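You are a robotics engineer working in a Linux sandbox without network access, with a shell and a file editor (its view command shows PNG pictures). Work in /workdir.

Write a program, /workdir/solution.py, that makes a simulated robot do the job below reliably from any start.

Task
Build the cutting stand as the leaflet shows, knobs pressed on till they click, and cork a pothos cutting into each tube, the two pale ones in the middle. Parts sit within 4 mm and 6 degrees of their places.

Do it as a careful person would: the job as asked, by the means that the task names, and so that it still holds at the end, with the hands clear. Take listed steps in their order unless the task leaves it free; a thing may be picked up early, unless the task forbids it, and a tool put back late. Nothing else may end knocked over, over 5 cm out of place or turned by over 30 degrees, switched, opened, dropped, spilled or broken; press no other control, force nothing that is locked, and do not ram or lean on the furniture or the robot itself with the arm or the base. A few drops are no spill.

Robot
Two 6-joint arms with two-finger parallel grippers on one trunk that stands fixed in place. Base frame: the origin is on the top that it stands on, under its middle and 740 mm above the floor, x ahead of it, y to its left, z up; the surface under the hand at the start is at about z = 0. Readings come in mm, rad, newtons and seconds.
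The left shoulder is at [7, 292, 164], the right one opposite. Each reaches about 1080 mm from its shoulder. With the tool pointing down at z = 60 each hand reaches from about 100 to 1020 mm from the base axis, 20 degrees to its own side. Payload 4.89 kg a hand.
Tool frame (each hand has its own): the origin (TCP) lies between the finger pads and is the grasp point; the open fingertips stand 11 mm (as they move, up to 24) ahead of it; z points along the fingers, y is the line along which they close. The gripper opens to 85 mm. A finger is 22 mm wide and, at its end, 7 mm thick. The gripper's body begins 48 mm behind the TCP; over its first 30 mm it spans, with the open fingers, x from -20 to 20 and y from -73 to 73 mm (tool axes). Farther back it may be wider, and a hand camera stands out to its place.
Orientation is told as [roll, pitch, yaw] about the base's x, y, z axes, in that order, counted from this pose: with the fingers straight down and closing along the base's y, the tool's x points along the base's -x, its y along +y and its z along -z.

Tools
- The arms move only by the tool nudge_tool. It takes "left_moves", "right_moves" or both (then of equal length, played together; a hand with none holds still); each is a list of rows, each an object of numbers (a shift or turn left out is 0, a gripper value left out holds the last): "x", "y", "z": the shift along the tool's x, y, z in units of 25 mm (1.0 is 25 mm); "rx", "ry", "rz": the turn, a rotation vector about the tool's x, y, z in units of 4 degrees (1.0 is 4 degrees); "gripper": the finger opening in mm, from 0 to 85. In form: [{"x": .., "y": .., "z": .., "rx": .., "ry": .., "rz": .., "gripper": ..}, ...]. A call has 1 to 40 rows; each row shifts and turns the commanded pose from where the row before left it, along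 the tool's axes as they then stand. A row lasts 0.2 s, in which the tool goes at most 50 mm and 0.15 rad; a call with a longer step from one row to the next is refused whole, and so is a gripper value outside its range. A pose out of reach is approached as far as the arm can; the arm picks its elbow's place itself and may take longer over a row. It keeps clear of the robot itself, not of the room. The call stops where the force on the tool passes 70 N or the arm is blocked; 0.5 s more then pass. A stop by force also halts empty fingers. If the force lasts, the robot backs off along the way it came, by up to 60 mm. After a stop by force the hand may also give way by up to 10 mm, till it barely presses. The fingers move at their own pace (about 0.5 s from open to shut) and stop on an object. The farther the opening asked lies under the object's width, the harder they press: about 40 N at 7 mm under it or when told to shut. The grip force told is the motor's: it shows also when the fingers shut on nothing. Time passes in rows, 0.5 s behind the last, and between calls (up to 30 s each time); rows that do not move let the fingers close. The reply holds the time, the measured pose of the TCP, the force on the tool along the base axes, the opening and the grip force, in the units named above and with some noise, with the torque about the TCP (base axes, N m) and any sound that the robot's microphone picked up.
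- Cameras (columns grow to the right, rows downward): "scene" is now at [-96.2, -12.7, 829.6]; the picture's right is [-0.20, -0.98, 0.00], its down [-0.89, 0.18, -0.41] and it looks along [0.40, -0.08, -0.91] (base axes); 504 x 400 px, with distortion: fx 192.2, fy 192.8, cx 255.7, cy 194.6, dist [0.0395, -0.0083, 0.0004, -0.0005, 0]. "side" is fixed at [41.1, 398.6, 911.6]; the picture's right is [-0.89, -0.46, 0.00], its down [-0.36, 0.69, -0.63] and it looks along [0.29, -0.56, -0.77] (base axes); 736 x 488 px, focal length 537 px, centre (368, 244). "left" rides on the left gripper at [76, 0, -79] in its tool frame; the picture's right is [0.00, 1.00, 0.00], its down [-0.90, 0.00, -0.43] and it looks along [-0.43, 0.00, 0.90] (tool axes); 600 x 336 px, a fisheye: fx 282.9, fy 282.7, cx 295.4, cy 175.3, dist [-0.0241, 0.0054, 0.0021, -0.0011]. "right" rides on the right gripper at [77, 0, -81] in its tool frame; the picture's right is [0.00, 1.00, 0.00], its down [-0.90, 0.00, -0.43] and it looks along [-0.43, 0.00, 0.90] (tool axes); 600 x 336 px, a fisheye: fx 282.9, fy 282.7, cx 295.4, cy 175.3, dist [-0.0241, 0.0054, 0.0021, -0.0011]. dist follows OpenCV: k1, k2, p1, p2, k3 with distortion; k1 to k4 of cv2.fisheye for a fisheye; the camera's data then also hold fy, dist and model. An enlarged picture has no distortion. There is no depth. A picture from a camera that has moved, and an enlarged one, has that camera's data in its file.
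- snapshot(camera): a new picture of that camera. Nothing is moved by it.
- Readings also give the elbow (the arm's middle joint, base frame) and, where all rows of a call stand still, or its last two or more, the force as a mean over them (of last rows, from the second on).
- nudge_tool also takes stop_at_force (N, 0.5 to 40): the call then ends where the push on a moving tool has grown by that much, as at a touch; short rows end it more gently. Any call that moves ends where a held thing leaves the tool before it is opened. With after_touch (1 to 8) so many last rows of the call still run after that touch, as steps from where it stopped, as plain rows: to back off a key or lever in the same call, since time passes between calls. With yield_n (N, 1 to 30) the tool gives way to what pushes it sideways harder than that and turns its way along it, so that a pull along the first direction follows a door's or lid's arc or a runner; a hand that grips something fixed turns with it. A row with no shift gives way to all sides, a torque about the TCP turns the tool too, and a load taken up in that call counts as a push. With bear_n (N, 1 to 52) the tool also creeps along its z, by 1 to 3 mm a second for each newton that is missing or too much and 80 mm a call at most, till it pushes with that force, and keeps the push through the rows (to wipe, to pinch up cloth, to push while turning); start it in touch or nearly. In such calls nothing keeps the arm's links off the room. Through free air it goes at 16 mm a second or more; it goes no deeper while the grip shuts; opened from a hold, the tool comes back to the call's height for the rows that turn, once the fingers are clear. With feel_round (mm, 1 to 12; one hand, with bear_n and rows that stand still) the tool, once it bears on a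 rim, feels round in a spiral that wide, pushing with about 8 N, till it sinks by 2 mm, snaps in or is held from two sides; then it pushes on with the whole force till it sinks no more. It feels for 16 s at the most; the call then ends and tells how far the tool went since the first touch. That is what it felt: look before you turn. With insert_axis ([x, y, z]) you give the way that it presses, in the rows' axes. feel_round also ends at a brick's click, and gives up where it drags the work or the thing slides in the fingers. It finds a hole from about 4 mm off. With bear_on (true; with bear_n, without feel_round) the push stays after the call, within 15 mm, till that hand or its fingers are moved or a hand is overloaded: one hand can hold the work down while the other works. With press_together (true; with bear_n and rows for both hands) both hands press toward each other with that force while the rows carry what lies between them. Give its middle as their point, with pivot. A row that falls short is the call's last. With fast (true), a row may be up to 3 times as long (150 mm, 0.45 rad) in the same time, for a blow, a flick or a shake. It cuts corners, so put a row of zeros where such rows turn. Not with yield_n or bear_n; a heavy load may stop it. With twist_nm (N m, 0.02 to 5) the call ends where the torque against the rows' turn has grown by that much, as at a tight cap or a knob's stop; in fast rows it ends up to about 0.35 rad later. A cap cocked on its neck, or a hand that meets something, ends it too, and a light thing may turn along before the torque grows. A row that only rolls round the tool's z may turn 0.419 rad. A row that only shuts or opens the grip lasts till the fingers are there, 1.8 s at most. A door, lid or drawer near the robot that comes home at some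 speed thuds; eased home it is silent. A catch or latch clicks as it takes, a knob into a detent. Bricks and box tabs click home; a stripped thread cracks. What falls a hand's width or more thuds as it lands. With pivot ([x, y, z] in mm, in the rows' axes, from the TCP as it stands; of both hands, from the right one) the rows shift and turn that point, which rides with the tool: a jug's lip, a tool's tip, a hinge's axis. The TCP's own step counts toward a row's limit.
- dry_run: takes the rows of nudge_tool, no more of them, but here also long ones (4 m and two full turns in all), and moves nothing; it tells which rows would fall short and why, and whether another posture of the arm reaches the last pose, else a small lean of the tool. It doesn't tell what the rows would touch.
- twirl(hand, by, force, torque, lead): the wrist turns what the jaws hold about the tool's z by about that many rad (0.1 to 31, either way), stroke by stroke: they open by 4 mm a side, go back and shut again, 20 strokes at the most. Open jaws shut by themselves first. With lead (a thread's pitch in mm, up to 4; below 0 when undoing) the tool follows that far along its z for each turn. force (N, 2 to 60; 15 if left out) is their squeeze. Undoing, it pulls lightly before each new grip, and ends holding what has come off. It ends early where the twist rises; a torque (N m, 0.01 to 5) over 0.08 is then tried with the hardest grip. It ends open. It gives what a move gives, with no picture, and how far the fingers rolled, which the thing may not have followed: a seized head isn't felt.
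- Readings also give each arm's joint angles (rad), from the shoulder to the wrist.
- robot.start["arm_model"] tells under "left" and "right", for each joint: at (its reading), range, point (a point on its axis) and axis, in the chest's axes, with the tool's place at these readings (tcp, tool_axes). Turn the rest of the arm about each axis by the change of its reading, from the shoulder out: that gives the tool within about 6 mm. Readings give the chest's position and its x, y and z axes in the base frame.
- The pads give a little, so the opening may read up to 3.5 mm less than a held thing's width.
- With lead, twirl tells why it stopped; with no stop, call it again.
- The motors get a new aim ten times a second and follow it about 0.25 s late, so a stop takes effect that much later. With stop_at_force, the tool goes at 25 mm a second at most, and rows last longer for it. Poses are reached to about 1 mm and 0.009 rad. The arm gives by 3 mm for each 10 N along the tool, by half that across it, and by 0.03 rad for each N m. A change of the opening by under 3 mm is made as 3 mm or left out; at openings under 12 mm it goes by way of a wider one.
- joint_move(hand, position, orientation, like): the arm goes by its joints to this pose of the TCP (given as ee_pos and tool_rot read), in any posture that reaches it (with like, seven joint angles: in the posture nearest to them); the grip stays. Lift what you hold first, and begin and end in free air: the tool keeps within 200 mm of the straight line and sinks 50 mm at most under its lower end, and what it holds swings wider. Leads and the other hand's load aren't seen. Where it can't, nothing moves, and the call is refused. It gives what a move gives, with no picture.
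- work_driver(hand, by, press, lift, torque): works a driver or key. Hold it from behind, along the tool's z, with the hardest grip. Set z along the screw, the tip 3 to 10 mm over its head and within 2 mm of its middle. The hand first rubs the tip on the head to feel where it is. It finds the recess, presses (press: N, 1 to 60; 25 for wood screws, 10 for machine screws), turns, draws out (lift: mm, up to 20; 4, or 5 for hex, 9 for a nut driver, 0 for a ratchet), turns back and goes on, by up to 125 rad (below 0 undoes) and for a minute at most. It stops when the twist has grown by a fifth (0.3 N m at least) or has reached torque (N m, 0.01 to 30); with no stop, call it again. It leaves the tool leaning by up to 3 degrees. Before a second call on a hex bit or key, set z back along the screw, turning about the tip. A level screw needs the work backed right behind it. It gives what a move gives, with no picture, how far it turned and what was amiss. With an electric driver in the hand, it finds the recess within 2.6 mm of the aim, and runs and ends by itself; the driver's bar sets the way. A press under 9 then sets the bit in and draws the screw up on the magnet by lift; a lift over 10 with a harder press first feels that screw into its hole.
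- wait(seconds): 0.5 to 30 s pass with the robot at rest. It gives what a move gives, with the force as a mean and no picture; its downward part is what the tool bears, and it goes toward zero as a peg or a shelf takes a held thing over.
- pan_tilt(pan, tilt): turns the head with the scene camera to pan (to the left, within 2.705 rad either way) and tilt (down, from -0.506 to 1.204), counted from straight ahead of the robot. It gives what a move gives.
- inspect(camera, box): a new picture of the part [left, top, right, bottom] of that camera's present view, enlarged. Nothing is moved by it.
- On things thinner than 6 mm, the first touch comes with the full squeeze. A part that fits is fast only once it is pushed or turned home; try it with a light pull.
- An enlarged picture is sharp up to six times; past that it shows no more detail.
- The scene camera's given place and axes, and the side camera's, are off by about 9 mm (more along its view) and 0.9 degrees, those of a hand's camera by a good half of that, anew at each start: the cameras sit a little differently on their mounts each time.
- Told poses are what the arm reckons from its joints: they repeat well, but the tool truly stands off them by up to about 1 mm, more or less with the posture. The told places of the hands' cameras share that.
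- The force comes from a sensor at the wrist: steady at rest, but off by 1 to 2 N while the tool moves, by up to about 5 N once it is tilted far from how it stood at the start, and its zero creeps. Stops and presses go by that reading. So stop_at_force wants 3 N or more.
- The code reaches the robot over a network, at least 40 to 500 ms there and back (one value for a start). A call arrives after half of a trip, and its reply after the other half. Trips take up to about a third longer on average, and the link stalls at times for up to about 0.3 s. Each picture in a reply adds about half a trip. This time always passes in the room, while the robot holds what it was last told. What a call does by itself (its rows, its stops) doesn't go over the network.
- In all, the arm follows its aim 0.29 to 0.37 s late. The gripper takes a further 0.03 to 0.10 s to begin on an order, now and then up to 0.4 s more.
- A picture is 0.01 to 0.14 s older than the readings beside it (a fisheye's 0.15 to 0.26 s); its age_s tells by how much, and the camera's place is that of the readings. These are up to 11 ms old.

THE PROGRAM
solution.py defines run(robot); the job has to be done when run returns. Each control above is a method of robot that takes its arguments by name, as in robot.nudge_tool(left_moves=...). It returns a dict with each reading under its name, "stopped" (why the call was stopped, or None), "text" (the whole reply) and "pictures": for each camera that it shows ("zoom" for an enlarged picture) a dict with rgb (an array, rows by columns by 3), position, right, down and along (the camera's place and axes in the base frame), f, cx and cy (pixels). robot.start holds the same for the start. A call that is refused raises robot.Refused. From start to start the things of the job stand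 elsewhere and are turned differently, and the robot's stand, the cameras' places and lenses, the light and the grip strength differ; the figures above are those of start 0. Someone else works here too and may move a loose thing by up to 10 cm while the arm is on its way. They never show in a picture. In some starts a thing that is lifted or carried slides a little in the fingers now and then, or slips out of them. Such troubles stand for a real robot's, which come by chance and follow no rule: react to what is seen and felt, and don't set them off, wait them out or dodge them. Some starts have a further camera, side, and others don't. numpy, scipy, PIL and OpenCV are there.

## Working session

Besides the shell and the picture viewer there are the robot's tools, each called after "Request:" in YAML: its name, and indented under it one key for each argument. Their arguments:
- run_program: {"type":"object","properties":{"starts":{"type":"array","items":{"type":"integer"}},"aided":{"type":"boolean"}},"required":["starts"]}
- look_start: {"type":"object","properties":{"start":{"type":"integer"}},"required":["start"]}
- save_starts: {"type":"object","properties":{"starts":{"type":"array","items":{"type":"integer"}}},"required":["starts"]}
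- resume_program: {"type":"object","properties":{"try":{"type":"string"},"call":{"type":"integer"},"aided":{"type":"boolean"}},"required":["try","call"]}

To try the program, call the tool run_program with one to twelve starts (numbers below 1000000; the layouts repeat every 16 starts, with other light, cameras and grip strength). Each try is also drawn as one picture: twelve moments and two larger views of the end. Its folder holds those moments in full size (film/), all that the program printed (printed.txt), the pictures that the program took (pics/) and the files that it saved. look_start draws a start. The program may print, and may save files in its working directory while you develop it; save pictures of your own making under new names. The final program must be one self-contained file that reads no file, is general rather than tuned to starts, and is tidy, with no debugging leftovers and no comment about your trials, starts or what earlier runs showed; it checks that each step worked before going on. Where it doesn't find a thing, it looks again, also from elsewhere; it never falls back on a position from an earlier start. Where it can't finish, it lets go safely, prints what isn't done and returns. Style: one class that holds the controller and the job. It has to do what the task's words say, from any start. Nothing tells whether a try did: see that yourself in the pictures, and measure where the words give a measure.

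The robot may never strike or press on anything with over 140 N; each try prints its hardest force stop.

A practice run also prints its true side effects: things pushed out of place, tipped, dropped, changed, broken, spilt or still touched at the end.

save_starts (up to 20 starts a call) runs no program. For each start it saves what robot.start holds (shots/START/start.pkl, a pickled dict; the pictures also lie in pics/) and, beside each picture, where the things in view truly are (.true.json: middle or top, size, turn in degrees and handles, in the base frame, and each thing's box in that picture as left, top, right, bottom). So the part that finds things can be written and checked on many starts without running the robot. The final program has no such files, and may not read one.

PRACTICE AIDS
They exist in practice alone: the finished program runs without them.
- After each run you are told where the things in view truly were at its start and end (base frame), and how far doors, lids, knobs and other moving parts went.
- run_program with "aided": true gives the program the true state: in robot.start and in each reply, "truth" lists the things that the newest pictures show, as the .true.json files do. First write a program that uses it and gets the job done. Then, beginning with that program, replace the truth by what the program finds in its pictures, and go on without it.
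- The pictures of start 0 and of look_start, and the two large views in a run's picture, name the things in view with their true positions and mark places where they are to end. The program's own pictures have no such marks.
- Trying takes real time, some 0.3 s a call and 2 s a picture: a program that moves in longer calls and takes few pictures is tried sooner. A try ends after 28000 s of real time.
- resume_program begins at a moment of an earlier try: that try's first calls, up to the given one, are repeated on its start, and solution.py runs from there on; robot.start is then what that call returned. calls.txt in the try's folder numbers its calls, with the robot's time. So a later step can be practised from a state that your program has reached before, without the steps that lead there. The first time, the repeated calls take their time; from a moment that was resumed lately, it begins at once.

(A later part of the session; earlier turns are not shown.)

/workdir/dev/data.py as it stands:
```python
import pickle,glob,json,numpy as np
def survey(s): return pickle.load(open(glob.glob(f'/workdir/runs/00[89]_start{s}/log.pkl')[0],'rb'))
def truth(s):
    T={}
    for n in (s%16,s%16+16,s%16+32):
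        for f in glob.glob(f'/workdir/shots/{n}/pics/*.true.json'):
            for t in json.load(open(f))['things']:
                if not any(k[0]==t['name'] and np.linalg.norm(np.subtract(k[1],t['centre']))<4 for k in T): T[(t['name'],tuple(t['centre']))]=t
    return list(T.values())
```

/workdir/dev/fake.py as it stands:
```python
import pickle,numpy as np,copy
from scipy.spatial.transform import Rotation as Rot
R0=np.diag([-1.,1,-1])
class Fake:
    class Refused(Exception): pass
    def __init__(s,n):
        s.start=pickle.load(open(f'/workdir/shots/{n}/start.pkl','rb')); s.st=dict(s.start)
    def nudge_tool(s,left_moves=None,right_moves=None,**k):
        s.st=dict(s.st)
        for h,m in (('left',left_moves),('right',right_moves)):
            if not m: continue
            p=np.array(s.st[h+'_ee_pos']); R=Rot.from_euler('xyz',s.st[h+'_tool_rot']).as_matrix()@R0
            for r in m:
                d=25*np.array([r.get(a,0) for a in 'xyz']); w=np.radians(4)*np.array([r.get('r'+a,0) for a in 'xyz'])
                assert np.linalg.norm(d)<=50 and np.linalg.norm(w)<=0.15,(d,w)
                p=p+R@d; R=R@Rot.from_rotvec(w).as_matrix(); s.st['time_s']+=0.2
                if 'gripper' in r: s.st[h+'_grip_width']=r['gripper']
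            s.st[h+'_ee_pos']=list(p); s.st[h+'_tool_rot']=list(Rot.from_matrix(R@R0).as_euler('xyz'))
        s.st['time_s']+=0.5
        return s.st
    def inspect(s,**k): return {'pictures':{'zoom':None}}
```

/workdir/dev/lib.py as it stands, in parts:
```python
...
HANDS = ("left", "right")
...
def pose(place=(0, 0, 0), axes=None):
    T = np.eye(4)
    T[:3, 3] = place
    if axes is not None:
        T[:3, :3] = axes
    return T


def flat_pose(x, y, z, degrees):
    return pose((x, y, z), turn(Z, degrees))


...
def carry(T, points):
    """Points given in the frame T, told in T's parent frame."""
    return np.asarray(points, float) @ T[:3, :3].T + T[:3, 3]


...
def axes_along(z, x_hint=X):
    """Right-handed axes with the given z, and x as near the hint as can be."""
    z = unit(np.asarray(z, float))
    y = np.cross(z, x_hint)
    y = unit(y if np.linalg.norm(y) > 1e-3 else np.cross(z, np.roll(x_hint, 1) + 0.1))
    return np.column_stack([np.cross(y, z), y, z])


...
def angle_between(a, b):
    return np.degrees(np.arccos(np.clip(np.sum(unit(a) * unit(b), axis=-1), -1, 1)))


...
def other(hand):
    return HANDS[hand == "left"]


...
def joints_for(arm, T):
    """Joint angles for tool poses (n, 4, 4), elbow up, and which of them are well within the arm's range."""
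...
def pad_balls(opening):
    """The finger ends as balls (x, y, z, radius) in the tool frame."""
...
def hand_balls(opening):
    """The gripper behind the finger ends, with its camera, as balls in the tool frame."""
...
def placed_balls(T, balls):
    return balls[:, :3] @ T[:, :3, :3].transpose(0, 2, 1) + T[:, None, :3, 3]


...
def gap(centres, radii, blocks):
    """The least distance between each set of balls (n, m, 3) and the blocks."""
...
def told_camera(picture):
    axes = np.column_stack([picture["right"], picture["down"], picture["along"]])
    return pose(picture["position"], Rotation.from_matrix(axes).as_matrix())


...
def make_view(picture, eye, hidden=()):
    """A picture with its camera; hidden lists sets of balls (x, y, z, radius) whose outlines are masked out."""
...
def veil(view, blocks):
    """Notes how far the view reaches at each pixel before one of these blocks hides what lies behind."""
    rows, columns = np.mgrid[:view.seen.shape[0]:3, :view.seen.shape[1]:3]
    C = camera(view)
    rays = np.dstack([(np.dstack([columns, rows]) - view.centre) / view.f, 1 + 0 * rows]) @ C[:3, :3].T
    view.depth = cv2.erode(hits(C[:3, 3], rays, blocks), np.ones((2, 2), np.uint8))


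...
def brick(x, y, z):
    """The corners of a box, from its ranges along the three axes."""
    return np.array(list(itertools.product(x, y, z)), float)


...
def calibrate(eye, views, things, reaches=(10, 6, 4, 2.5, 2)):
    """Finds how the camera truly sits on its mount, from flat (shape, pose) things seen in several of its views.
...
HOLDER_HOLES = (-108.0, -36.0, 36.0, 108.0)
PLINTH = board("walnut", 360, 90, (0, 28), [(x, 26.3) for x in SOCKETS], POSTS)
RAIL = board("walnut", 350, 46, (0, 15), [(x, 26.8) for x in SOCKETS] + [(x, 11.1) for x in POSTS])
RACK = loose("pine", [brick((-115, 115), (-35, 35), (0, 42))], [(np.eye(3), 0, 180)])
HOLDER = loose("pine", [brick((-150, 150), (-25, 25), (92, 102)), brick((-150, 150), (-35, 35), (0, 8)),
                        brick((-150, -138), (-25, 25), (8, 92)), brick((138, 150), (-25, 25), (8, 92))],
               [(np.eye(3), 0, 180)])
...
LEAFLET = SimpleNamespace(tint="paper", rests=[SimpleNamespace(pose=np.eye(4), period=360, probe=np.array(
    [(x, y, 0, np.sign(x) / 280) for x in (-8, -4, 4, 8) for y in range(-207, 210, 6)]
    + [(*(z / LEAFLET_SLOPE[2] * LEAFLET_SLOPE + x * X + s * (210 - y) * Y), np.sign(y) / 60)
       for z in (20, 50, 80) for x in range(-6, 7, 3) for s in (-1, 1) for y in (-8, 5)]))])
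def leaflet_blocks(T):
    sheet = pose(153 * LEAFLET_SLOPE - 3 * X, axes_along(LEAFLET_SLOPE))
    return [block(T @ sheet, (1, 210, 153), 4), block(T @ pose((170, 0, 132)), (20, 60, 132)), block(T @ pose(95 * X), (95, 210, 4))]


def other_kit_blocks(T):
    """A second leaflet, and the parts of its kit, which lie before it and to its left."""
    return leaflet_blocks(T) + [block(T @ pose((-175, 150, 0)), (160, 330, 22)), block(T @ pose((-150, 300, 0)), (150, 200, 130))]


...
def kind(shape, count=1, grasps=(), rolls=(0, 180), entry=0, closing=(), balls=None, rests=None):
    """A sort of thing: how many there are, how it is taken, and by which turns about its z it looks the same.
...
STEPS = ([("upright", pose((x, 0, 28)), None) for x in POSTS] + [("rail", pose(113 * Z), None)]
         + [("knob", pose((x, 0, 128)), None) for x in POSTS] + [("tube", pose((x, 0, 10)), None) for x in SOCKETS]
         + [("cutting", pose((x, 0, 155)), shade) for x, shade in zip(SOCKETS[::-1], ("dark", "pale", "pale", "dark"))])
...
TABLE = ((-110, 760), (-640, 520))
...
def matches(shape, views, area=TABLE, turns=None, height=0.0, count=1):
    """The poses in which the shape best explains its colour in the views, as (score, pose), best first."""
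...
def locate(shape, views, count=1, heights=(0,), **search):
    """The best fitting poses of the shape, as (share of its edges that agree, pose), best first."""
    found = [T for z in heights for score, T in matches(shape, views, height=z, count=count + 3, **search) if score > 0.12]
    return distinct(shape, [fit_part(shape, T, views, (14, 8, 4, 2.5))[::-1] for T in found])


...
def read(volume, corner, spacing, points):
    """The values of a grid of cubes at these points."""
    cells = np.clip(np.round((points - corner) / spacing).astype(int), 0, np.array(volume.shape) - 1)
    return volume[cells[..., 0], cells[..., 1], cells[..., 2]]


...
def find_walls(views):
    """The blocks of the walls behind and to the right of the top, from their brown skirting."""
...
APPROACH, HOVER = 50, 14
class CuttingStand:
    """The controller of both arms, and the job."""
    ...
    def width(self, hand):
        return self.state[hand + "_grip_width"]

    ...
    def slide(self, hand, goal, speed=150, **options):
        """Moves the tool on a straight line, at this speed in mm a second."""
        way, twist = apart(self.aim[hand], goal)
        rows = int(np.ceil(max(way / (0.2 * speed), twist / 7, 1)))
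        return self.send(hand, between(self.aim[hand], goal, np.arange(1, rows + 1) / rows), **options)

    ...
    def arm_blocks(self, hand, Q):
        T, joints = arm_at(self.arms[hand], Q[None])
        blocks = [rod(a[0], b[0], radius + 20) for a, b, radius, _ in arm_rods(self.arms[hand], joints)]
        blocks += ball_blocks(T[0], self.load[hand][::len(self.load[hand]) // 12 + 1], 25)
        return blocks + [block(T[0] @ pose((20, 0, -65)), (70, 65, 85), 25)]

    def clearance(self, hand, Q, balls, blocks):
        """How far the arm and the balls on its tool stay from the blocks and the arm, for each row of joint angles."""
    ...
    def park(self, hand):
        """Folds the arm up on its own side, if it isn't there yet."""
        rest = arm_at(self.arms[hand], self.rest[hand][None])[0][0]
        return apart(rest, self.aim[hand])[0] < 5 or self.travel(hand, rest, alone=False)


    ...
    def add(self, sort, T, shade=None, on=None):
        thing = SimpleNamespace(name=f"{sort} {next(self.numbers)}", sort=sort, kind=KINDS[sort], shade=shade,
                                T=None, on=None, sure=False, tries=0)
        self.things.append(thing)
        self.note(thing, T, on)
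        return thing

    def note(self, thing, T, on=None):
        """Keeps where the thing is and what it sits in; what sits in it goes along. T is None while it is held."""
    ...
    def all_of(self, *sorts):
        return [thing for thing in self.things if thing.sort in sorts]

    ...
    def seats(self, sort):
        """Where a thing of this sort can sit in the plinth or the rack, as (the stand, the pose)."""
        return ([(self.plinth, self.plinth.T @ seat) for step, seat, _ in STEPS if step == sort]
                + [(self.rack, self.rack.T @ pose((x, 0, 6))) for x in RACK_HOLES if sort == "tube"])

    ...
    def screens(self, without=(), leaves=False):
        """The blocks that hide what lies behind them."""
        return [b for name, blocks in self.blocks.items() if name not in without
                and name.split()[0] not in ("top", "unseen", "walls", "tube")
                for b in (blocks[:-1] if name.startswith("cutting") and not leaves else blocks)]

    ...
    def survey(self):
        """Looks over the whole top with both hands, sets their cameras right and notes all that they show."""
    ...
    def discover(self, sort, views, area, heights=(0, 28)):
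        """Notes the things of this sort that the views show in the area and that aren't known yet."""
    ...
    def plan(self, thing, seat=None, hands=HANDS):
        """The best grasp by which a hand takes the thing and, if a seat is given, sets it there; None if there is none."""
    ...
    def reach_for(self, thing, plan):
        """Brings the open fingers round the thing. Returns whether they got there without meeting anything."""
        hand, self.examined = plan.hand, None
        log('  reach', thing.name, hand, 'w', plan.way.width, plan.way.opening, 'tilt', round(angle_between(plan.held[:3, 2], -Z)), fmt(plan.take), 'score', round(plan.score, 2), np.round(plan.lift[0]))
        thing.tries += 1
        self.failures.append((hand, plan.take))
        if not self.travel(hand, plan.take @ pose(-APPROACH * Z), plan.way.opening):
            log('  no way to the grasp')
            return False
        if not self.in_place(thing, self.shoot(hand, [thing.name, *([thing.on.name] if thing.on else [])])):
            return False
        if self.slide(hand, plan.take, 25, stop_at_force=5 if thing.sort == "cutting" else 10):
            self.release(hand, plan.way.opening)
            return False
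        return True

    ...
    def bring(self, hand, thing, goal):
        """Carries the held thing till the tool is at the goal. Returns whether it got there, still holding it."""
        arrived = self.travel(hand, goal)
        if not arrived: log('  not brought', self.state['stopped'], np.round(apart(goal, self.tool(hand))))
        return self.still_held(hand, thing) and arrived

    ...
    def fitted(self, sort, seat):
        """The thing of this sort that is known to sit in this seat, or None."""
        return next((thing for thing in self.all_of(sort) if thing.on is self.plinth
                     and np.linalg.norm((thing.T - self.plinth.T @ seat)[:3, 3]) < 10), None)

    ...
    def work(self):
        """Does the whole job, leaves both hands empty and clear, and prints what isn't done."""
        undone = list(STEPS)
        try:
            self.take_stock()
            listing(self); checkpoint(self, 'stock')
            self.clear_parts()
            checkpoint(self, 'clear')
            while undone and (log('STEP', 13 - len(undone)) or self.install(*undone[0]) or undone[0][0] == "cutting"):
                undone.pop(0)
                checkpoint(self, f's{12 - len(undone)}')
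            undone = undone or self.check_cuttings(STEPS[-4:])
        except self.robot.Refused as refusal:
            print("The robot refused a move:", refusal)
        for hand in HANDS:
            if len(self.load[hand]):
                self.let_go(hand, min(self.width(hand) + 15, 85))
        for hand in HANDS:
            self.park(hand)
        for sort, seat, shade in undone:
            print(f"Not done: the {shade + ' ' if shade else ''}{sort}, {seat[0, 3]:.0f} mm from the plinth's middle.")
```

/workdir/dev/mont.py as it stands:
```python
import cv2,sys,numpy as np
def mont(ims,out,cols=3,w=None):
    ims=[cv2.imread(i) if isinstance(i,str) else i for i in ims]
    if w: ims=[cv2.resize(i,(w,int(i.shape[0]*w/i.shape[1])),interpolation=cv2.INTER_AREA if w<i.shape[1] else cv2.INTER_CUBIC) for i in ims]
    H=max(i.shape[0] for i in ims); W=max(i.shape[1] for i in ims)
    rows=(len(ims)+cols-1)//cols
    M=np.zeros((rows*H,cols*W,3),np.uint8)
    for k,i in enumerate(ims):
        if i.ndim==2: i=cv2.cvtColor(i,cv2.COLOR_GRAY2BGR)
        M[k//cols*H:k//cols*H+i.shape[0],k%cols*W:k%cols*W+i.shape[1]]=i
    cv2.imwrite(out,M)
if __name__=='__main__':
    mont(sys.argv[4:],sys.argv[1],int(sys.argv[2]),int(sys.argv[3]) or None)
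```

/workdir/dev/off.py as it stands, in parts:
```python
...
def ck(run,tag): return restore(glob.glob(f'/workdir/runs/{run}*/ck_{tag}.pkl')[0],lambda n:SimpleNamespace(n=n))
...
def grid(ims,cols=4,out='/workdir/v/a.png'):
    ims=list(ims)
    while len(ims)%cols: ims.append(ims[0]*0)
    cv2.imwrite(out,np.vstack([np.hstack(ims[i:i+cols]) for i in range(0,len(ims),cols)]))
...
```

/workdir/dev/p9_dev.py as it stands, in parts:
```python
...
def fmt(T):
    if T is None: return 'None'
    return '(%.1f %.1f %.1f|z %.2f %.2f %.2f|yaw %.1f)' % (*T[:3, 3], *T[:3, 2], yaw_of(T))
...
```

```bash
cd /workdir
cat > dev/world.py <<'E'
exec(open('/workdir/dev/off.py').read())
from fake import Fake
def finger_mask(pic,mount,opening):
    T=told_camera(pic)@np.linalg.inv(mount); b=np.vstack([pad_balls(opening),hand_balls(opening)[7:]])
    return np.column_stack([carry(T,b[:,:3]),b[:,3]+6])
W={}
for s in range(16):
    job=CuttingStand(Fake(s)); seen={h:[] for h in HANDS}
    for l in survey(s): seen[l['hand']].append(make_view(l['pic'],job.eye[l['hand']],[finger_mask(l['pic'],l['mount'],85)]))
    views=seen['left']+seen['right']
    boards=[(shape,matches(shape,views)[0][1]) for shape in (PLINTH,RAIL)]
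    for h in HANDS: boards=list(zip((PLINTH,RAIL),calibrate(job.eye[h],seen[h],boards)))
    leaflet=matches(LEAFLET,views,((380,680),(-300,250)),turns=(-15,15))[0][1]
    job.blocks.update(leaflet=leaflet_blocks(leaflet),walls=find_walls(views))
    score,second=matches(LEAFLET,views,((380,680),(leaflet[1,3]+420,800)),turns=(-9,9))[0]
    if score>0.2: job.blocks['other kit']=other_kit_blocks(second)
    tt=truth(s); H=[t for t in tt if 'holder' in t['name']]
    sh,Hf=locate(HOLDER,views)[0]
    Ht=flat_pose(*H[0]['centre'][:2],0,H[0]['yaw']+90) if H else Hf
    job.holder=job.add('holder',Ht); job.rack=job.add('rack',locate(RACK,views)[0][1]); job.plinth=job.add('plinth',boards[0][1])
    for _,hole in job.seats('tube')[4:]: job.add('tube',hole)
    for v in views: veil(v,job.screens())
    job.add('rail',boards[1][1]); job.blocks['unseen']=[]
    LOG=open('/dev/null','w')
    for sort in ('upright','cutting'): job.discover(sort,views,TABLE,heights=[0])
    for t in tt:
        if 'knob' in t['name']: job.add('knob',flat_pose(*t['centre'][:2],0,0))
    LOG=sys.stdout
    print(s,'holder',round(sh,2),np.round(Hf[:2,3]),np.round(Ht[:2,3]),'base',job.arms['right'].base.round(),'walls',job.blocks['walls'][0][0][0,3]-500,job.blocks['walls'][1][0][1,3]+500,'n',[len(job.all_of(x)) for x in ('upright','knob','cutting')])
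    for t in tt:
        if 'pothos' in t['name']:
            c=min(job.all_of('cutting'),key=lambda c:np.linalg.norm(c.T[:3,3]-t['centre'])); e=np.linalg.norm(c.T[:3,3]-t['centre'])
            if e>12: print('   MISSING',t['name'],t['centre'],t['yaw'],t['tilt'],round(e))
    W[s]=dict(things=[(t.sort,t.T,t.shade) for t in job.things],blocks={k:job.blocks[k] for k in ('leaflet','walls','other kit') if k in job.blocks})
    pickle.dump(W,open('/workdir/dev/worlds.pkl','wb'))
E
time python3 dev/world.py
```

```text
0 holder 0.76 [ 346. -325.] [ 346. -322.] base [  60. -420.  164.] walls 745.0 -688.0 n [2, 2, 4]
1 holder 0.81 [ 353. -321.] [ 354. -320.] base [  60. -420.  164.] walls 733.0 -685.0 n [2, 2, 3]
   MISSING pale pothos cutting [456.0, -321.0, 101.0] -172.0 0 145
2 holder 0.79 [ 355. -321.] [445. 225.] base [  60. -420.  164.] walls 736.0 -685.0 n [2, 2, 4]
3 holder 0.72 [ 355. -221.] [ 354. -220.] base [  60. -420.  164.] walls 739.0 -589.0 n [2, 2, 4]
4 holder 0.73 [ 354. -244.] [ 353. -242.] base [  60. -420.  164.] walls 736.0 -589.0 n [2, 2, 3]
   MISSING pale pothos cutting [626.0, -215.0, 12.0] -6.0 84 276
5 holder 0.8 [ 287. -239.] [ 287. -237.] base [  60. -420.  164.] walls 736.0 -586.0 n [2, 2, 3]
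   MISSING pale pothos cutting [247.0, -229.0, 101.0] 168.0 0 261
6 holder 0.78 [ 384. -355.] [ 384. -355.] base [  60. -420.  164.] walls 736.0 -685.0 n [2, 2, 3]
   MISSING pale pothos cutting [483.0, -331.0, 101.0] -158.0 0 226
7 holder 0.76 [ 305. -262.] [ 305. -262.] base [  60. -420.  164.] walls 733.0 -586.0 n [2, 2, 4]
   MISSING pale pothos cutting [404.0, -233.0, 101.0] -156.0 0 17
8 holder 0.72 [ 340. -318.] [ 340. -317.] base [  60. -420.  164.] walls 736.0 -688.0 n [2, 2, 4]
9 holder 0.82 [ 316. -258.] [ 316. -257.] base [  60. -420.  164.] walls 754.0 -634.0 n [2, 2, 3]
   MISSING pale pothos cutting [275.0, -257.0, 101.0] 179.0 0 21
   MISSING dark pothos cutting [387.0, -408.0, 14.0] 61.0 84 67
10 holder 0.8 [ 356. -321.] [ 354. -320.] base [  60. -420.  164.] walls 739.0 -685.0 n [2, 2, 4]
11 holder 0.56 [ 358. -177.] [ 358. -177.] base [  60. -420.  164.] walls 736.0 -550.0 n [2, 2, 4]
12 holder 0.81 [ 353. -321.] [ 353. -321.] base [  60. -420.  164.] walls 736.0 -685.0 n [2, 2, 4]
13 holder 0.84 [ 459. -347.] [ 459. -346.] base [  60. -420.  164.] walls 736.0 -685.0 n [2, 2, 4]
14 holder 0.62 [ 240. -192.] [ 240. -192.] base [  60. -420.  164.] walls 682.0 -535.0 n [2, 2, 4]
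15 holder 0.75 [ 354. -322.] [354. 197.] base [  60. -420.  164.] walls 736.0 -688.0 n [2, 2, 4]
real	8m6.364s
user	8m19.397s
sys	0m24.603s
```

```bash
cd /workdir; cat > /tmp/fixw.py <<'E'
exec(open('/workdir/dev/off.py').read())
W=pickle.load(open('/workdir/dev/worlds.pkl','rb'))
for s,w in W.items():
    tt=truth(s); H=[t for t in tt if t['name']=='cutting holder']
    if H: w['things'][0]=('holder',flat_pose(*H[0]['centre'][:2],0,H[0]['yaw']+90),None)
    elif s in (2,15): w['things'][0]=('holder',flat_pose(354,-321,0,0),None); print('no truth',s)
    Ht=w['things'][0][1]; cs=[x for x in w['things'] if x[0]=='cutting']; rest=[x for x in w['things'] if x[0]!='cutting']; out=[]
    for t in tt:
        if 'pothos' in t['name']:
            c=min(cs,key=lambda c:np.linalg.norm(c[1][:3,3]-t['centre'])); e=np.linalg.norm(c[1][:3,3]-t['centre']); sh=t['name'][:4]
            if t['centre'][2]==101: out.append(('cutting',min((Ht@pose((x,0,102)) for x in HOLDER_HOLES),key=lambda T:np.linalg.norm(T[:3,3]-t['centre'])),sh))
            elif e<=12: out.append(('cutting',c[1],sh))
            elif s==4: out.append(('cutting',min(ck('027','stock').all_of('cutting'),key=lambda c:np.linalg.norm(c.T[:3,3]-t['centre'])).T,sh))
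            else: out.append(('cutting',pose((384,-406,14),axes_along((0.87,-0.48,0.12))),sh))
    w['things']=rest+out
    print(s,[(x[2][0],*np.round(x[1][:3,3]).astype(int).tolist()) for x in out])
pickle.dump(W,open('/workdir/dev/worlds.pkl','wb'))
E
python3 /tmp/fixw.py
cat > dev/sim.py <<'E'
# kinematic simulation of the whole job with perfect perception: python3 dev/sim.py LAYOUT... ; exec it with NOMAIN=1 for world()
exec(open('/workdir/dev/off.py').read())
from fake import Fake
WORLDS=pickle.load(open('/workdir/dev/worlds.pkl','rb'))
class KFake(Fake):
    n=0
    def nudge_tool(s,**k):
        st=Fake.nudge_tool(s,**k); st['stopped']=None; st['text']=''; s.n+=1
        if 'stop_at_force' in k and s.touch: st['stopped']=None
        return st
    touch=False
class Sim(CuttingStand):
    grab=None
    def shoot(s,*a,**k): return None
    def in_place(s,*a): return True
    def follow(s,*a): pass
    def track_stand(s,*a): return True
    def see_hold(s,*a): return 0
    def hold_agrees(s,*a): return True
    def seated(s,*a): return True
    def check_cuttings(s,steps): return [x for x in steps if not s.fitted(*x[:2])]
    def take_stock(s): pass
    def search(s,sort,enough,looks=0): return enough()
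    def examine(s,hand,thing): s.examined=thing; return True
    def reach_for(s,thing,plan): s.grab=plan.way.width; return CuttingStand.reach_for(s,thing,plan)
    def squeezes(s,hand): return s.width(hand)<s.grab-1
    def grip(s,hand,opening):
        CuttingStand.grip(s,hand,max(opening,s.grab-2))
    def let_down(s,hand,thing,put):
        s.park(other(hand)); s.slide(hand,put); return True
def world(s,cls=None):
    job=(cls or Sim)(KFake(s)); w=WORLDS[s]; job.blocks.update(w['blocks']); job.blocks['unseen']=[]
    for sort,T,shade in w['things']:
        t=job.add(sort,T,shade) if sort not in ('holder','rack','plinth') or not setattr(job,sort,job.add(sort,T)) and False else None
    return job
def checkpoint(*a): pass
def listing(*a): pass
if 'NOMAIN' not in globals():
    import io,contextlib
    for s in map(int,sys.argv[1:]):
        t0=time.time(); LOG=open(f'/tmp/sim{s}.txt','w'); job=world(s); out=io.StringIO()
        with contextlib.redirect_stdout(out): job.work()
        L=open(f'/tmp/sim{s}.txt').read()
        print(s,'%.0fs'%(time.time()-t0),'aside',L.count('ASIDE'),'rake',L.count('RAKE'),'noway',L.count('no way'),'notbrought',L.count('not brought'),'noput',L.count('no put'),'|',out.getvalue().replace('Not done: the ','').replace(" mm from the plinth's middle.\n",'; ')[:150],flush=True)
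E
(python3 dev/sim.py 0 1 2 3 4 5 6 7 > /tmp/o1 2>&1 &  python3 dev/sim.py 8 9 10 11 12 13 14 15 > /tmp/o2 2>&1; wait) ; cat /tmp/o1 /tmp/o2
```

```text
0 [('d', 193, -365, 90), ('p', 351, -461, 16), ('p', 440, -487, 12), ('d', 458, -279, 25)]
1 [('d', 297, -260, 15), ('p', 222, -372, 15), ('p', 462, -320, 102), ('d', 570, -305, 14)]
no truth 2
2 [('d', 199, -28, 31), ('p', 149, -173, 16), ('p', 553, -378, 13), ('d', 500, -415, 26)]
3 [('d', 118, -239, 14), ('p', 318, -220, 102), ('p', 422, -344, 14), ('d', 123, -123, 14)]
4 [('d', 156, -128, 13), ('p', 111, 19, 36), ('p', 621, -216, 13), ('d', 359, -282, 18)]
5 [('d', 3, -149, 13), ('p', 252, -230, 102), ('p', 435, -387, 12), ('d', 173, 16, 14)]
6 [('d', 158, -13, 19), ('p', 359, -152, 42), ('p', 489, -330, 102), ('d', 187, -273, 13)]
7 [('d', 128, 84, 18), ('p', 201, -109, 22), ('p', 409, -232, 102), ('d', 451, -339, 14)]
8 [('d', 208, -257, 13), ('p', 180, -200, 19), ('p', 524, -217, 14), ('d', 222, -168, 25)]
9 [('d', 291, -381, 14), ('p', 280, -257, 102), ('p', 396, -342, 13), ('d', 384, -406, 14)]
10 [('d', 172, -150, 19), ('p', 142, -143, 24), ('p', 459, -485, 14), ('d', 600, -253, 15)]
11 [('d', 239, -56, 47), ('p', 232, -31, 30), ('p', 593, -175, 12), ('d', 248, 107, 32)]
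12 [('d', 424, -257, 66), ('p', 74, -183, 14), ('p', 541, -330, 14), ('d', 345, -397, 68)]
13 [('d', 278, -265, 13), ('p', 303, -219, 12), ('p', 534, -480, 17), ('d', 292, -123, 26)]
14 [('d', 182, -20, 32), ('p', 172, -270, 14), ('p', 419, -159, 12), ('d', 276, -308, 14)]
no truth 15
15 [('d', 261, -375, 16), ('p', 80, -196, 13), ('p', 491, -282, 21), ('d', 186, -197, 13)]
Still running in the background as job /tmp/bash_jobs.1000/13f2d4d5c861 (pid 6602).
```

```bash
cd /workdir; cat /tmp/o1 /tmp/o2; ps aux | grep sim.py | head -4
```

```text
0 53s aside 14 rake 1 noway 0 notbrought 0 noput 0 | upright, 155; rail, 0; knob, -155; knob, 155; tube, -99; tube, -33; tube, 33; tube, 99; dark cutting, 99; pale cutting, 33; pale cutting, -33; dark cu
1 44s aside 16 rake 4 noway 0 notbrought 0 noput 0 | upright, 155; rail, 0; knob, -155; knob, 155; tube, -99; tube, -33; tube, 33; tube, 99; dark cutting, 99; pale cutting, 33; pale cutting, -33; dark cu
2 67s aside 2 rake 0 noway 0 notbrought 0 noput 0 | 
3 109s aside 26 rake 12 noway 0 notbrought 0 noput 0 | pale cutting, -33; dark cutting, -99; 
4 67s aside 3 rake 1 noway 0 notbrought 0 noput 0 | 
5 85s aside 12 rake 0 noway 0 notbrought 0 noput 0 | pale cutting, -33; 
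6 56s aside 14 rake 0 noway 0 notbrought 0 noput 0 | upright, 155; rail, 0; knob, -155; knob, 155; tube, -99; tube, -33; tube, 33; tube, 99; dark cutting, 99; pale cutting, 33; pale cutting, -33; dark cu
7 137s aside 19 rake 0 noway 0 notbrought 0 noput 0 | pale cutting, -33; 
8 134s aside 26 rake 22 noway 0 notbrought 0 noput 0 | pale cutting, -33; 
9 43s aside 13 rake 3 noway 0 notbrought 0 noput 0 | upright, 155; rail, 0; knob, -155; knob, 155; tube, -99; tube, -33; tube, 33; tube, 99; dark cutting, 99; pale cutting, 33; pale cutting, -33; dark cu
10 74s aside 3 rake 1 noway 0 notbrought 0 noput 0 | 
11 71s aside 17 rake 0 noway 0 notbrought 0 noput 0 | upright, 155; rail, 0; knob, -155; knob, 155; tube, -99; tube, -33; tube, 33; tube, 99; dark cutting, 99; pale cutting, 33; pale cutting, -33; dark cu
12 62s aside 1 rake 1 noway 0 notbrought 0 noput 0 | 
13 72s aside 17 rake 4 noway 0 notbrought 0 noput 0 | upright, 155; rail, 0; knob, -155; knob, 155; tube, -99; tube, -33; tube, 33; tube, 99; dark cutting, 99; pale cutting, 33; pale cutting, -33; dark cu
14 71s aside 3 rake 1 noway 0 notbrought 0 noput 0 | 
15 135s aside 24 rake 21 noway 0 notbrought 0 noput 0 | dark cutting, -99; 
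agent     6636  0.0  0.0   4320  2652 ?        S    00:35   0:00 grep sim.py
```

```bash
cd /workdir; cat > dev/dbg.py <<'E'
NOMAIN=1
exec(open('/workdir/dev/sim.py').read())
def why(job,hand,poses,way,without,name=''):
    """for each pose: what limits it"""
    pads,body=np.vstack([pad_balls(way.opening),pad_balls(way.width)]),hand_balls(way.opening)
    groups={k:b for k,b in job.blocks.items() if k not in without and b}; groups['other arm']=job.arm_blocks(other(hand),job.rest[other(hand)])
    out=[]
    for P in poses:
        T=np.stack([P@pose(-b*Z) for b in (0,22,APPROACH)]); Q,ok=joints_for(job.arms[hand],T)
        if not ok.all(): out.append((-999,'reach',np.round(Q[np.argmin(ok)],1))); continue
        worst=[(job.clearance(hand,Q,body,[]).min(),'self')]
        for k,b in groups.items():
            worst.append((gap(placed_balls(T,pads),pads[:,3],b).min(),'pads:'+k)); h=gap(placed_balls(T,body),body[:,3],b).min()
            worst.append((h,'hand:'+k)); a=job.clearance(hand,Q,body,b).min()
            if a<h-1e-6 and a<worst[0][0]-1e-6: worst.append((a,'arm:'+k))
        out.append(min(worst))
    return out
E
cat > /tmp/a.py <<'E'
exec(open('/workdir/dev/dbg.py').read())
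for s in (1,11):
    job=world(s); u=job.all_of('upright'); job.note(u[0],job.plinth.T@STEPS[0][1]); t=u[1]
    print(s,fmt(job.plinth.T),fmt(job.rack.T))
    places=job.plinth.T@STEPS[1][1]@t.kind.rolls
    for way in t.kind.grasps:
        if way.opening-way.width<20 or way.poses[0][2,3]>70+way.poses[0][2,2]*-20: continue
        held=np.linalg.inv(way.poses[0]); puts=places@np.linalg.inv(held)
        print(way.width,round(angle_between(held[:3,2],-Z)),round(way.cost,1),[[(round(r[0]),r[1]) for r in why(job,h,puts,way,[t.name])] for h in HANDS])
E
python3 /tmp/a.py
```

```text
1 (357.9 -60.7 0.0|z 0.00 0.00 1.00|yaw 91.8) (291.9 184.4 0.0|z 0.00 0.00 1.00|yaw 0.2)
36 50 0.2 [[(44, 'pads:plinth 2'), (-22, 'hand:tube 6')], [(25, 'arm:upright 8'), (-22, 'hand:tube 6')]]
36 50 0.8 [[(33, 'self'), (-22, 'hand:tube 6')], [(25, 'arm:upright 8'), (-22, 'hand:tube 6')]]
18 50 0.2 [[(21, 'hand:tube 6'), (0, 'arm:tube 3')], [(21, 'hand:tube 6'), (7, 'hand:tube 4')]]
18 50 0.8 [[(21, 'hand:tube 6'), (0, 'arm:tube 3')], [(21, 'hand:tube 6'), (7, 'hand:tube 4')]]
36 50 0.3 [[(52, 'self'), (-14, 'hand:tube 6')], [(37, 'arm:upright 8'), (-14, 'hand:tube 6')]]
36 50 0.9 [[(33, 'self'), (-14, 'hand:tube 6')], [(37, 'arm:upright 8'), (-14, 'hand:tube 6')]]
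18 50 0.3 [[(21, 'hand:tube 6'), (11, 'arm:tube 3')], [(21, 'hand:tube 6'), (11, 'hand:tube 4')]]
18 50 0.9 [[(21, 'hand:tube 6'), (11, 'arm:tube 3')], [(21, 'hand:tube 6'), (11, 'hand:tube 4')]]
36 60 0.0 [[(19, 'hand:plinth 2'), (-31, 'hand:tube 5')], [(-2, 'arm:upright 8'), (-31, 'hand:tube 5')]]
36 60 0.6 [[(31, 'self'), (-31, 'hand:tube 5')], [(-2, 'arm:upright 8'), (-31, 'hand:tube 5')]]
18 60 0.0 [[(-24, 'arm:leaflet'), (-26, 'arm:tube 3')], [(-24, 'arm:leaflet'), (-11, 'arm:trunk')]]
18 60 0.6 [[(-24, 'arm:leaflet'), (-26, 'arm:tube 3')], [(-24, 'arm:leaflet'), (-11, 'arm:trunk')]]
36 60 0.1 [[(33, 'hand:plinth 2'), (-27, 'hand:tube 6')], [(5, 'arm:upright 8'), (-27, 'hand:tube 6')]]
36 60 0.7 [[(31, 'self'), (-27, 'hand:tube 6')], [(5, 'arm:upright 8'), (-27, 'hand:tube 6')]]
18 60 0.1 [[(-17, 'arm:leaflet'), (-24, 'arm:tube 3')], [(-17, 'arm:leaflet'), (-2, 'arm:trunk')]]
18 60 0.7 [[(-17, 'arm:leaflet'), (-24, 'arm:tube 3')], [(-17, 'arm:leaflet'), (-2, 'arm:trunk')]]
36 72 0.0 [[(-12, 'arm:upright 8'), (-31, 'hand:tube 6')], [(-53, 'arm:holder 0'), (-999, 'reach')]]
36 72 0.6 [[(-12, 'arm:upright 8'), (-31, 'hand:tube 6')], [(-53, 'arm:holder 0'), (-999, 'reach')]]
18 72 0.0 [[(-999, 'reach'), (-44, 'arm:tube 3')], [(-53, 'arm:leaflet'), (-68, 'arm:trunk')]]
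18 72 0.6 [[(-53, 'arm:leaflet'), (-44, 'arm:tube 3')], [(-53, 'arm:leaflet'), (-68, 'arm:trunk')]]
36 72 0.1 [[(2, 'arm:upright 8'), (-31, 'hand:tube 6')], [(-52, 'arm:holder 0'), (-999, 'reach')]]
36 72 0.7 [[(2, 'arm:upright 8'), (-31, 'hand:tube 6')], [(-52, 'arm:holder 0'), (-999, 'reach')]]
18 72 0.1 [[(-999, 'reach'), (-42, 'arm:tube 3')], [(-52, 'arm:leaflet'), (-60, 'arm:trunk')]]
18 72 0.7 [[(-52, 'arm:leaflet'), (-42, 'arm:tube 3')], [(-52, 'arm:leaflet'), (-60, 'arm:trunk')]]
36 90 0.1 [[(-999, 'reach'), (-999, 'reach')], [(-999, 'reach'), (-999, 'reach')]]
36 90 0.7 [[(-59, 'arm:upright 8'), (-999, 'reach')], [(-999, 'reach'), (-999, 'reach')]]
18 90 0.1 [[(-999, 'reach'), (-999, 'reach')], [(-999, 'reach'), (-999, 'reach')]]
18 90 0.7 [[(-53, 'arm:leaflet'), (-999, 'reach')], [(-68, 'arm:leaflet'), (-999, 'reach')]]
36 90 0.2 [[(-999, 'reach'), (-999, 'reach')], [(-999, 'reach'), (-999, 'reach')]]
36 90 0.8 [[(-59, 'arm:upright 8'), (-999, 'reach')], [(-999, 'reach'), (-999, 'reach')]]
18 90 0.2 [[(-999, 'reach'), (-999, 'reach')], [(-999, 'reach'), (-999, 'reach')]]
18 90 0.8 [[(-55, 'arm:leaflet'), (-999, 'reach')], [(-68, 'arm:leaflet'), (-999, 'reach')]]
11 (372.0 93.6 0.0|z 0.00 0.00 1.00|yaw 90.1) (408.8 358.9 0.0|z 0.00 0.00 1.00|yaw 2.6)
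36 50 0.2 [[(33, 'self'), (-21, 'hand:tube 4')], [(-2, 'arm:upright 8'), (-999, 'reach')]]
36 50 0.8 [[(9, 'self'), (-22, 'hand:tube 4')], [(-2, 'arm:upright 8'), (-999, 'reach')]]
18 50 0.2 [[(-999, 'reach'), (-999, 'reach')], [(8, 'arm:leaflet'), (-70, 'arm:other arm')]]
18 50 0.8 [[(8, 'arm:leaflet'), (-999, 'reach')], [(8, 'arm:leaflet'), (-70, 'arm:other arm')]]
36 50 0.3 [[(33, 'self'), (-7, 'hand:tube 4')], [(12, 'arm:upright 8'), (-999, 'reach')]]
36 50 0.9 [[(9, 'self'), (-22, 'hand:tube 4')], [(12, 'arm:upright 8'), (-999, 'reach')]]
18 50 0.3 [[(-999, 'reach'), (-999, 'reach')], [(16, 'arm:leaflet'), (-66, 'arm:other arm')]]
18 50 0.9 [[(16, 'arm:leaflet'), (-999, 'reach')], [(16, 'arm:leaflet'), (-66, 'arm:other arm')]]
36 60 0.0 [[(19, 'hand:plinth 2'), (-37, 'hand:tube 4')], [(-38, 'arm:upright 8'), (-999, 'reach')]]
36 60 0.6 [[(2, 'self'), (-37, 'hand:tube 4')], [(-38, 'arm:upright 8'), (-999, 'reach')]]
18 60 0.0 [[(-999, 'reach'), (-999, 'reach')], [(-999, 'reach'), (-89, 'arm:other arm')]]
18 60 0.6 [[(-43, 'arm:leaflet'), (-999, 'reach')], [(-999, 'reach'), (-89, 'arm:other arm')]]
36 60 0.1 [[(26, 'self'), (-26, 'hand:tube 4')], [(-32, 'arm:upright 8'), (-999, 'reach')]]
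36 60 0.7 [[(2, 'self'), (-26, 'hand:tube 4')], [(-32, 'arm:upright 8'), (-999, 'reach')]]
18 60 0.1 [[(-999, 'reach'), (-999, 'reach')], [(-999, 'reach'), (-92, 'arm:other arm')]]
18 60 0.7 [[(-36, 'arm:leaflet'), (-999, 'reach')], [(-999, 'reach'), (-92, 'arm:other arm')]]
36 72 0.0 [[(-12, 'arm:upright 8'), (-31, 'hand:tube 4')], [(-57, 'arm:upright 8'), (-999, 'reach')]]
36 72 0.6 [[(-12, 'arm:upright 8'), (-31, 'hand:tube 4')], [(-57, 'arm:upright 8'), (-999, 'reach')]]
18 72 0.0 [[(-999, 'reach'), (-999, 'reach')], [(-999, 'reach'), (-92, 'arm:other arm')]]
18 72 0.6 [[(-55, 'arm:leaflet'), (-999, 'reach')], [(-999, 'reach'), (-92, 'arm:other arm')]]
36 72 0.1 [[(2, 'arm:upright 8'), (-31, 'hand:tube 4')], [(-57, 'arm:upright 8'), (-999, 'reach')]]
36 72 0.7 [[(0, 'self'), (-31, 'hand:tube 4')], [(-57, 'arm:upright 8'), (-999, 'reach')]]
18 72 0.1 [[(-999, 'reach'), (-999, 'reach')], [(-999, 'reach'), (-91, 'arm:other arm')]]
18 72 0.7 [[(-53, 'arm:leaflet'), (-999, 'reach')], [(-999, 'reach'), (-91, 'arm:other arm')]]
36 90 0.1 [[(-999, 'reach'), (-999, 'reach')], [(-89, 'arm:top'), (-999, 'reach')]]
36 90 0.7 [[(-59, 'arm:upright 8'), (-28, 'hand:tube 4')], [(-999, 'reach'), (-999, 'reach')]]
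18 90 0.1 [[(-999, 'reach'), (-89, 'arm:top')], [(-999, 'reach'), (-999, 'reach')]]
18 90 0.7 [[(-54, 'arm:leaflet'), (-999, 'reach')], [(-999, 'reach'), (-999, 'reach')]]
36 90 0.2 [[(-999, 'reach'), (-999, 'reach')], [(-75, 'arm:top'), (-999, 'reach')]]
36 90 0.8 [[(-59, 'arm:upright 8'), (-28, 'hand:tube 4')], [(-999, 'reach'), (-999, 'reach')]]
18 90 0.2 [[(-999, 'reach'), (-75, 'arm:top')], [(-999, 'reach'), (-999, 'reach')]]
18 90 0.8 [[(-54, 'arm:leaflet'), (-999, 'reach')], [(-999, 'reach'), (-999, 'reach')]]
```

```bash
cd /workdir; for s in 5 7; do echo == $s; sed -n '/STEP 9/,$p' /tmp/sim$s.txt | grep -v HOLD | cut -c1-150 | head -22; done; for s in 3 8 15; do echo == $s; grep -v -e HOLD -e upright -e rail -e knob -e tube /tmp/sim$s.txt | cut -c1-150 | uniq | head -40 | awk '!(/RAKE.*None/ && c++>0) && !(/False/ && d++>0)'; done
```

```text
== 5
STEP 9
  reach cutting 12 right w 27 49 tilt 55 (17.1 -143.2 28.4|z -0.41 -0.19 -0.89|yaw -155.4) score 3.37 [ 0.  0. 60.]
STEP 10
  reach cutting 14 right w 27 36.0 tilt 78 (437.7 -396.0 26.3|z -0.03 0.11 -0.99|yaw 103.6) score 2.05 [ 0.  0. 60.]
STEP 11
ASIDE cutting 13 False
ASIDE cutting 13 False
ASIDE cutting 13 False
ASIDE cutting 13 False
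ASIDE cutting 13 False
ASIDE cutting 13 False
ASIDE cutting 13 False
ASIDE cutting 13 False
ASIDE cutting 13 False
ASIDE cutting 13 False
ASIDE cutting 13 False
ASIDE cutting 13 False
STEP 12
  reach cutting 15 right w 27 49 tilt 62 (165.7 26.4 27.6|z 0.22 -0.29 -0.93|yaw -53.3) score 3.2 [ 0.  0. 60.]
== 7
STEP 9
  reach cutting 12 right w 27 49 tilt 68 (578.1 -281.9 30.9|z -0.18 -0.18 -0.97|yaw -135.0) score 3.38 [ 0.  0. 60.]
STEP 10
  reach cutting 13 right w 27 49 tilt 68 (161.4 -170.0 30.9|z -0.26 -0.00 -0.97|yaw 180.0) score 3.76 [ 0.  0. 60.]
STEP 11
ASIDE cutting 14 False
ASIDE cutting 14 False
ASIDE cutting 14 False
ASIDE cutting 14 False
ASIDE cutting 14 False
ASIDE cutting 14 False
ASIDE cutting 14 False
ASIDE cutting 14 False
ASIDE cutting 14 False
ASIDE cutting 14 False
ASIDE cutting 14 False
ASIDE cutting 14 False
STEP 12
  reach cutting 15 right w 27 49 tilt 68 (442.7 -347.2 27.6|z 0.20 0.21 -0.96|yaw 46.7) score 3.38 [ 0.  0. 60.]
== 3
ASIDE cutting 15 True
  reach cutting 15 right w 27 49 tilt 90 (117.1 -123.2 27.8|z -0.13 -0.01 -0.99|yaw 4.3) score 1.59 [ 0.  0. 60.]
  set down cutting 15 (120.0 -80.0 17.0|z -0.00 -0.99 0.12|yaw 90.0)
STEP 0
STEP 1
STEP 2
STEP 3
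STEP 4
STEP 5
STEP 6
STEP 7
STEP 8
STEP 9
  reach cutting 15 left w 27 49 tilt 68 (123.8 -92.1 32.8|z -0.24 0.26 -0.93|yaw 84.3) score 3.65 [ 0.  0. 60.]
STEP 10
  reach cutting 14 right w 27 49 tilt 62 (410.8 -350.9 27.0|z 0.31 0.20 -0.93|yaw 33.4) score 3.67 [ 0.  0. 60.]
STEP 11
ASIDE cutting 13 False
STEP 12
RAKE cutting 12 None
== 8
ASIDE cutting 12 False
RAKE cutting 12 -5.42
  reach cutting 12 right w 14 14 tilt 85 (180.6 -249.0 29.6|z -0.03 -0.26 -0.97|yaw 172.2) score -5.42 [-15. -20.   0.]
RAKE cutting 13 None
RAKE cutting 15 2.88
  reach cutting 15 left w 14 14 tilt 100 (265.1 -176.6 46.8|z -0.10 0.02 -0.99|yaw -11.0) score 2.88 [-64.  56.   0.]
ASIDE cutting 13 True
  reach cutting 13 right w 27 49 tilt 78 (168.5 -199.8 34.1|z 0.28 -0.17 -0.94|yaw 22.0) score 1.7 [ 0.  0. 60.]
  set down cutting 13 (120.0 70.0 17.0|z 0.00 0.99 0.12|yaw -90.0)
ASIDE cutting 15 True
  reach cutting 15 right w 27 49 tilt 78 (146.4 -110.3 36.8|z 0.27 -0.05 -0.96|yaw -11.0) score 1.99 [ 0.  0. 60.]
  set down cutting 15 (120.0 -140.0 17.0|z 0.00 0.99 0.12|yaw -90.0)
STEP 0
STEP 1
STEP 2
STEP 3
STEP 4
STEP 5
STEP 6
STEP 7
STEP 8
STEP 9
  reach cutting 15 right w 27 49 tilt 62 (120.0 -127.3 30.4|z 0.00 -0.36 -0.93|yaw -90.0) score 3.86 [ 0.  0. 60.]
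STEP 10
  reach cutting 13 right w 27 49 tilt 68 (123.8 82.1 32.8|z -0.24 -0.26 -0.93|yaw -84.3) score 3.62 [ 0.  0. 60.]
STEP 11
== 15
ASIDE cutting 15 False
RAKE cutting 15 None
STEP 0
RAKE cutting 14 -1.78
  reach cutting 14 right w 14 14 tilt 100 (496.5 -249.2 36.4|z 0.16 -0.33 -0.93|yaw 68.8) score -1.78 [-17.  19.   0.]
ASIDE cutting 14 True
  reach cutting 14 left w 27 49 tilt 90 (468.7 -268.6 34.9|z 0.21 -0.17 -0.96|yaw 71.5) score 0.55 [17. 52.  3.]
  set down cutting 14 (120.0 130.0 17.0|z -0.00 -0.99 0.12|yaw 90.0)
STEP 1
STEP 2
STEP 3
STEP 4
STEP 5
STEP 6
STEP 7
STEP 8
STEP 9
  reach cutting 15 right w 27 49 tilt 68 (184.8 -183.4 31.7|z -0.12 -0.34 -0.93|yaw -61.2) score 3.16 [ 0.  0. 60.]
STEP 10
  reach cutting 13 right w 27 49 tilt 68 (66.3 -190.8 31.9|z 0.28 -0.26 -0.93|yaw 2.2) score 3.16 [ 0.  0. 60.]
STEP 11
  reach cutting 14 right w 27 49 tilt 62 (120.0 117.3 30.4|z -0.00 0.36 -0.93|yaw 90.0) score 3.62 [ 0.  0. 60.]
STEP 12
```

```bash
cd /workdir; cat >> dev/dbg.py <<'E'
def topview(job,area=((-40,700),(-620,60)),sc=0.72,extra=(),title=''):
    W,H=int((area[1][1]-area[1][0])*sc),int((area[0][1]-area[0][0])*sc); im=np.full((H,W,3),235,'u1')
    px=lambda p:np.round(np.stack([(area[1][1]-p[...,1])*sc,(area[0][1]-p[...,0])*sc],-1)).astype('i4')
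    items=[(b[0][2,3]-1000*(k.split()[0] in('holder','leaflet','walls','trunk')),k,b) for k,bs in job.blocks.items() if k not in('top',) for b in bs]
    for _,k,(T,half,r) in sorted(items,key=lambda x:x[0]):
        th=[t for t in job.things if t.name==k]; col={'dark':(30,110,30),'pale':(60,220,170)}.get(th[0].shade if th else 0,{'holder':(120,190,230),'upright':(60,130,200),'knob':(0,200,255)}.get(k.split()[0],(130,130,150)))
        h=cv2.convexHull(px(carry(T,brick(*[(-a,a) for a in half]))))
        cv2.fillConvexPoly(im,h,col); cv2.polylines(im,[h],True,col,max(1,int(2*r*sc)))
        if th and th[0].shade and abs(r-13.5)<.1: cv2.polylines(im,[h],True,(40,80,160),int(2*r*sc)); cv2.putText(im,f'{k.split()[1]}:{th[0].T[2,3]:.0f}',tuple(px(T[:3,3])+(8,-8)),0,0.45,(0,0,0),1)
    for p in extra: cv2.circle(im,tuple(px(np.asarray(p))),3,(0,0,255),-1)
    cv2.putText(im,title,(5,25),0,0.9,(0,0,255),2); return im
E
cat > /tmp/a.py <<'E'
exec(open('/workdir/dev/dbg.py').read())
grid([topview(world(s),title=str(s),sc=0.7) for s in (0,1,3,4,8,9,12,13,14,15,10,6)],4)
E
python3 /tmp/a.py
```

```text
(no output)
```

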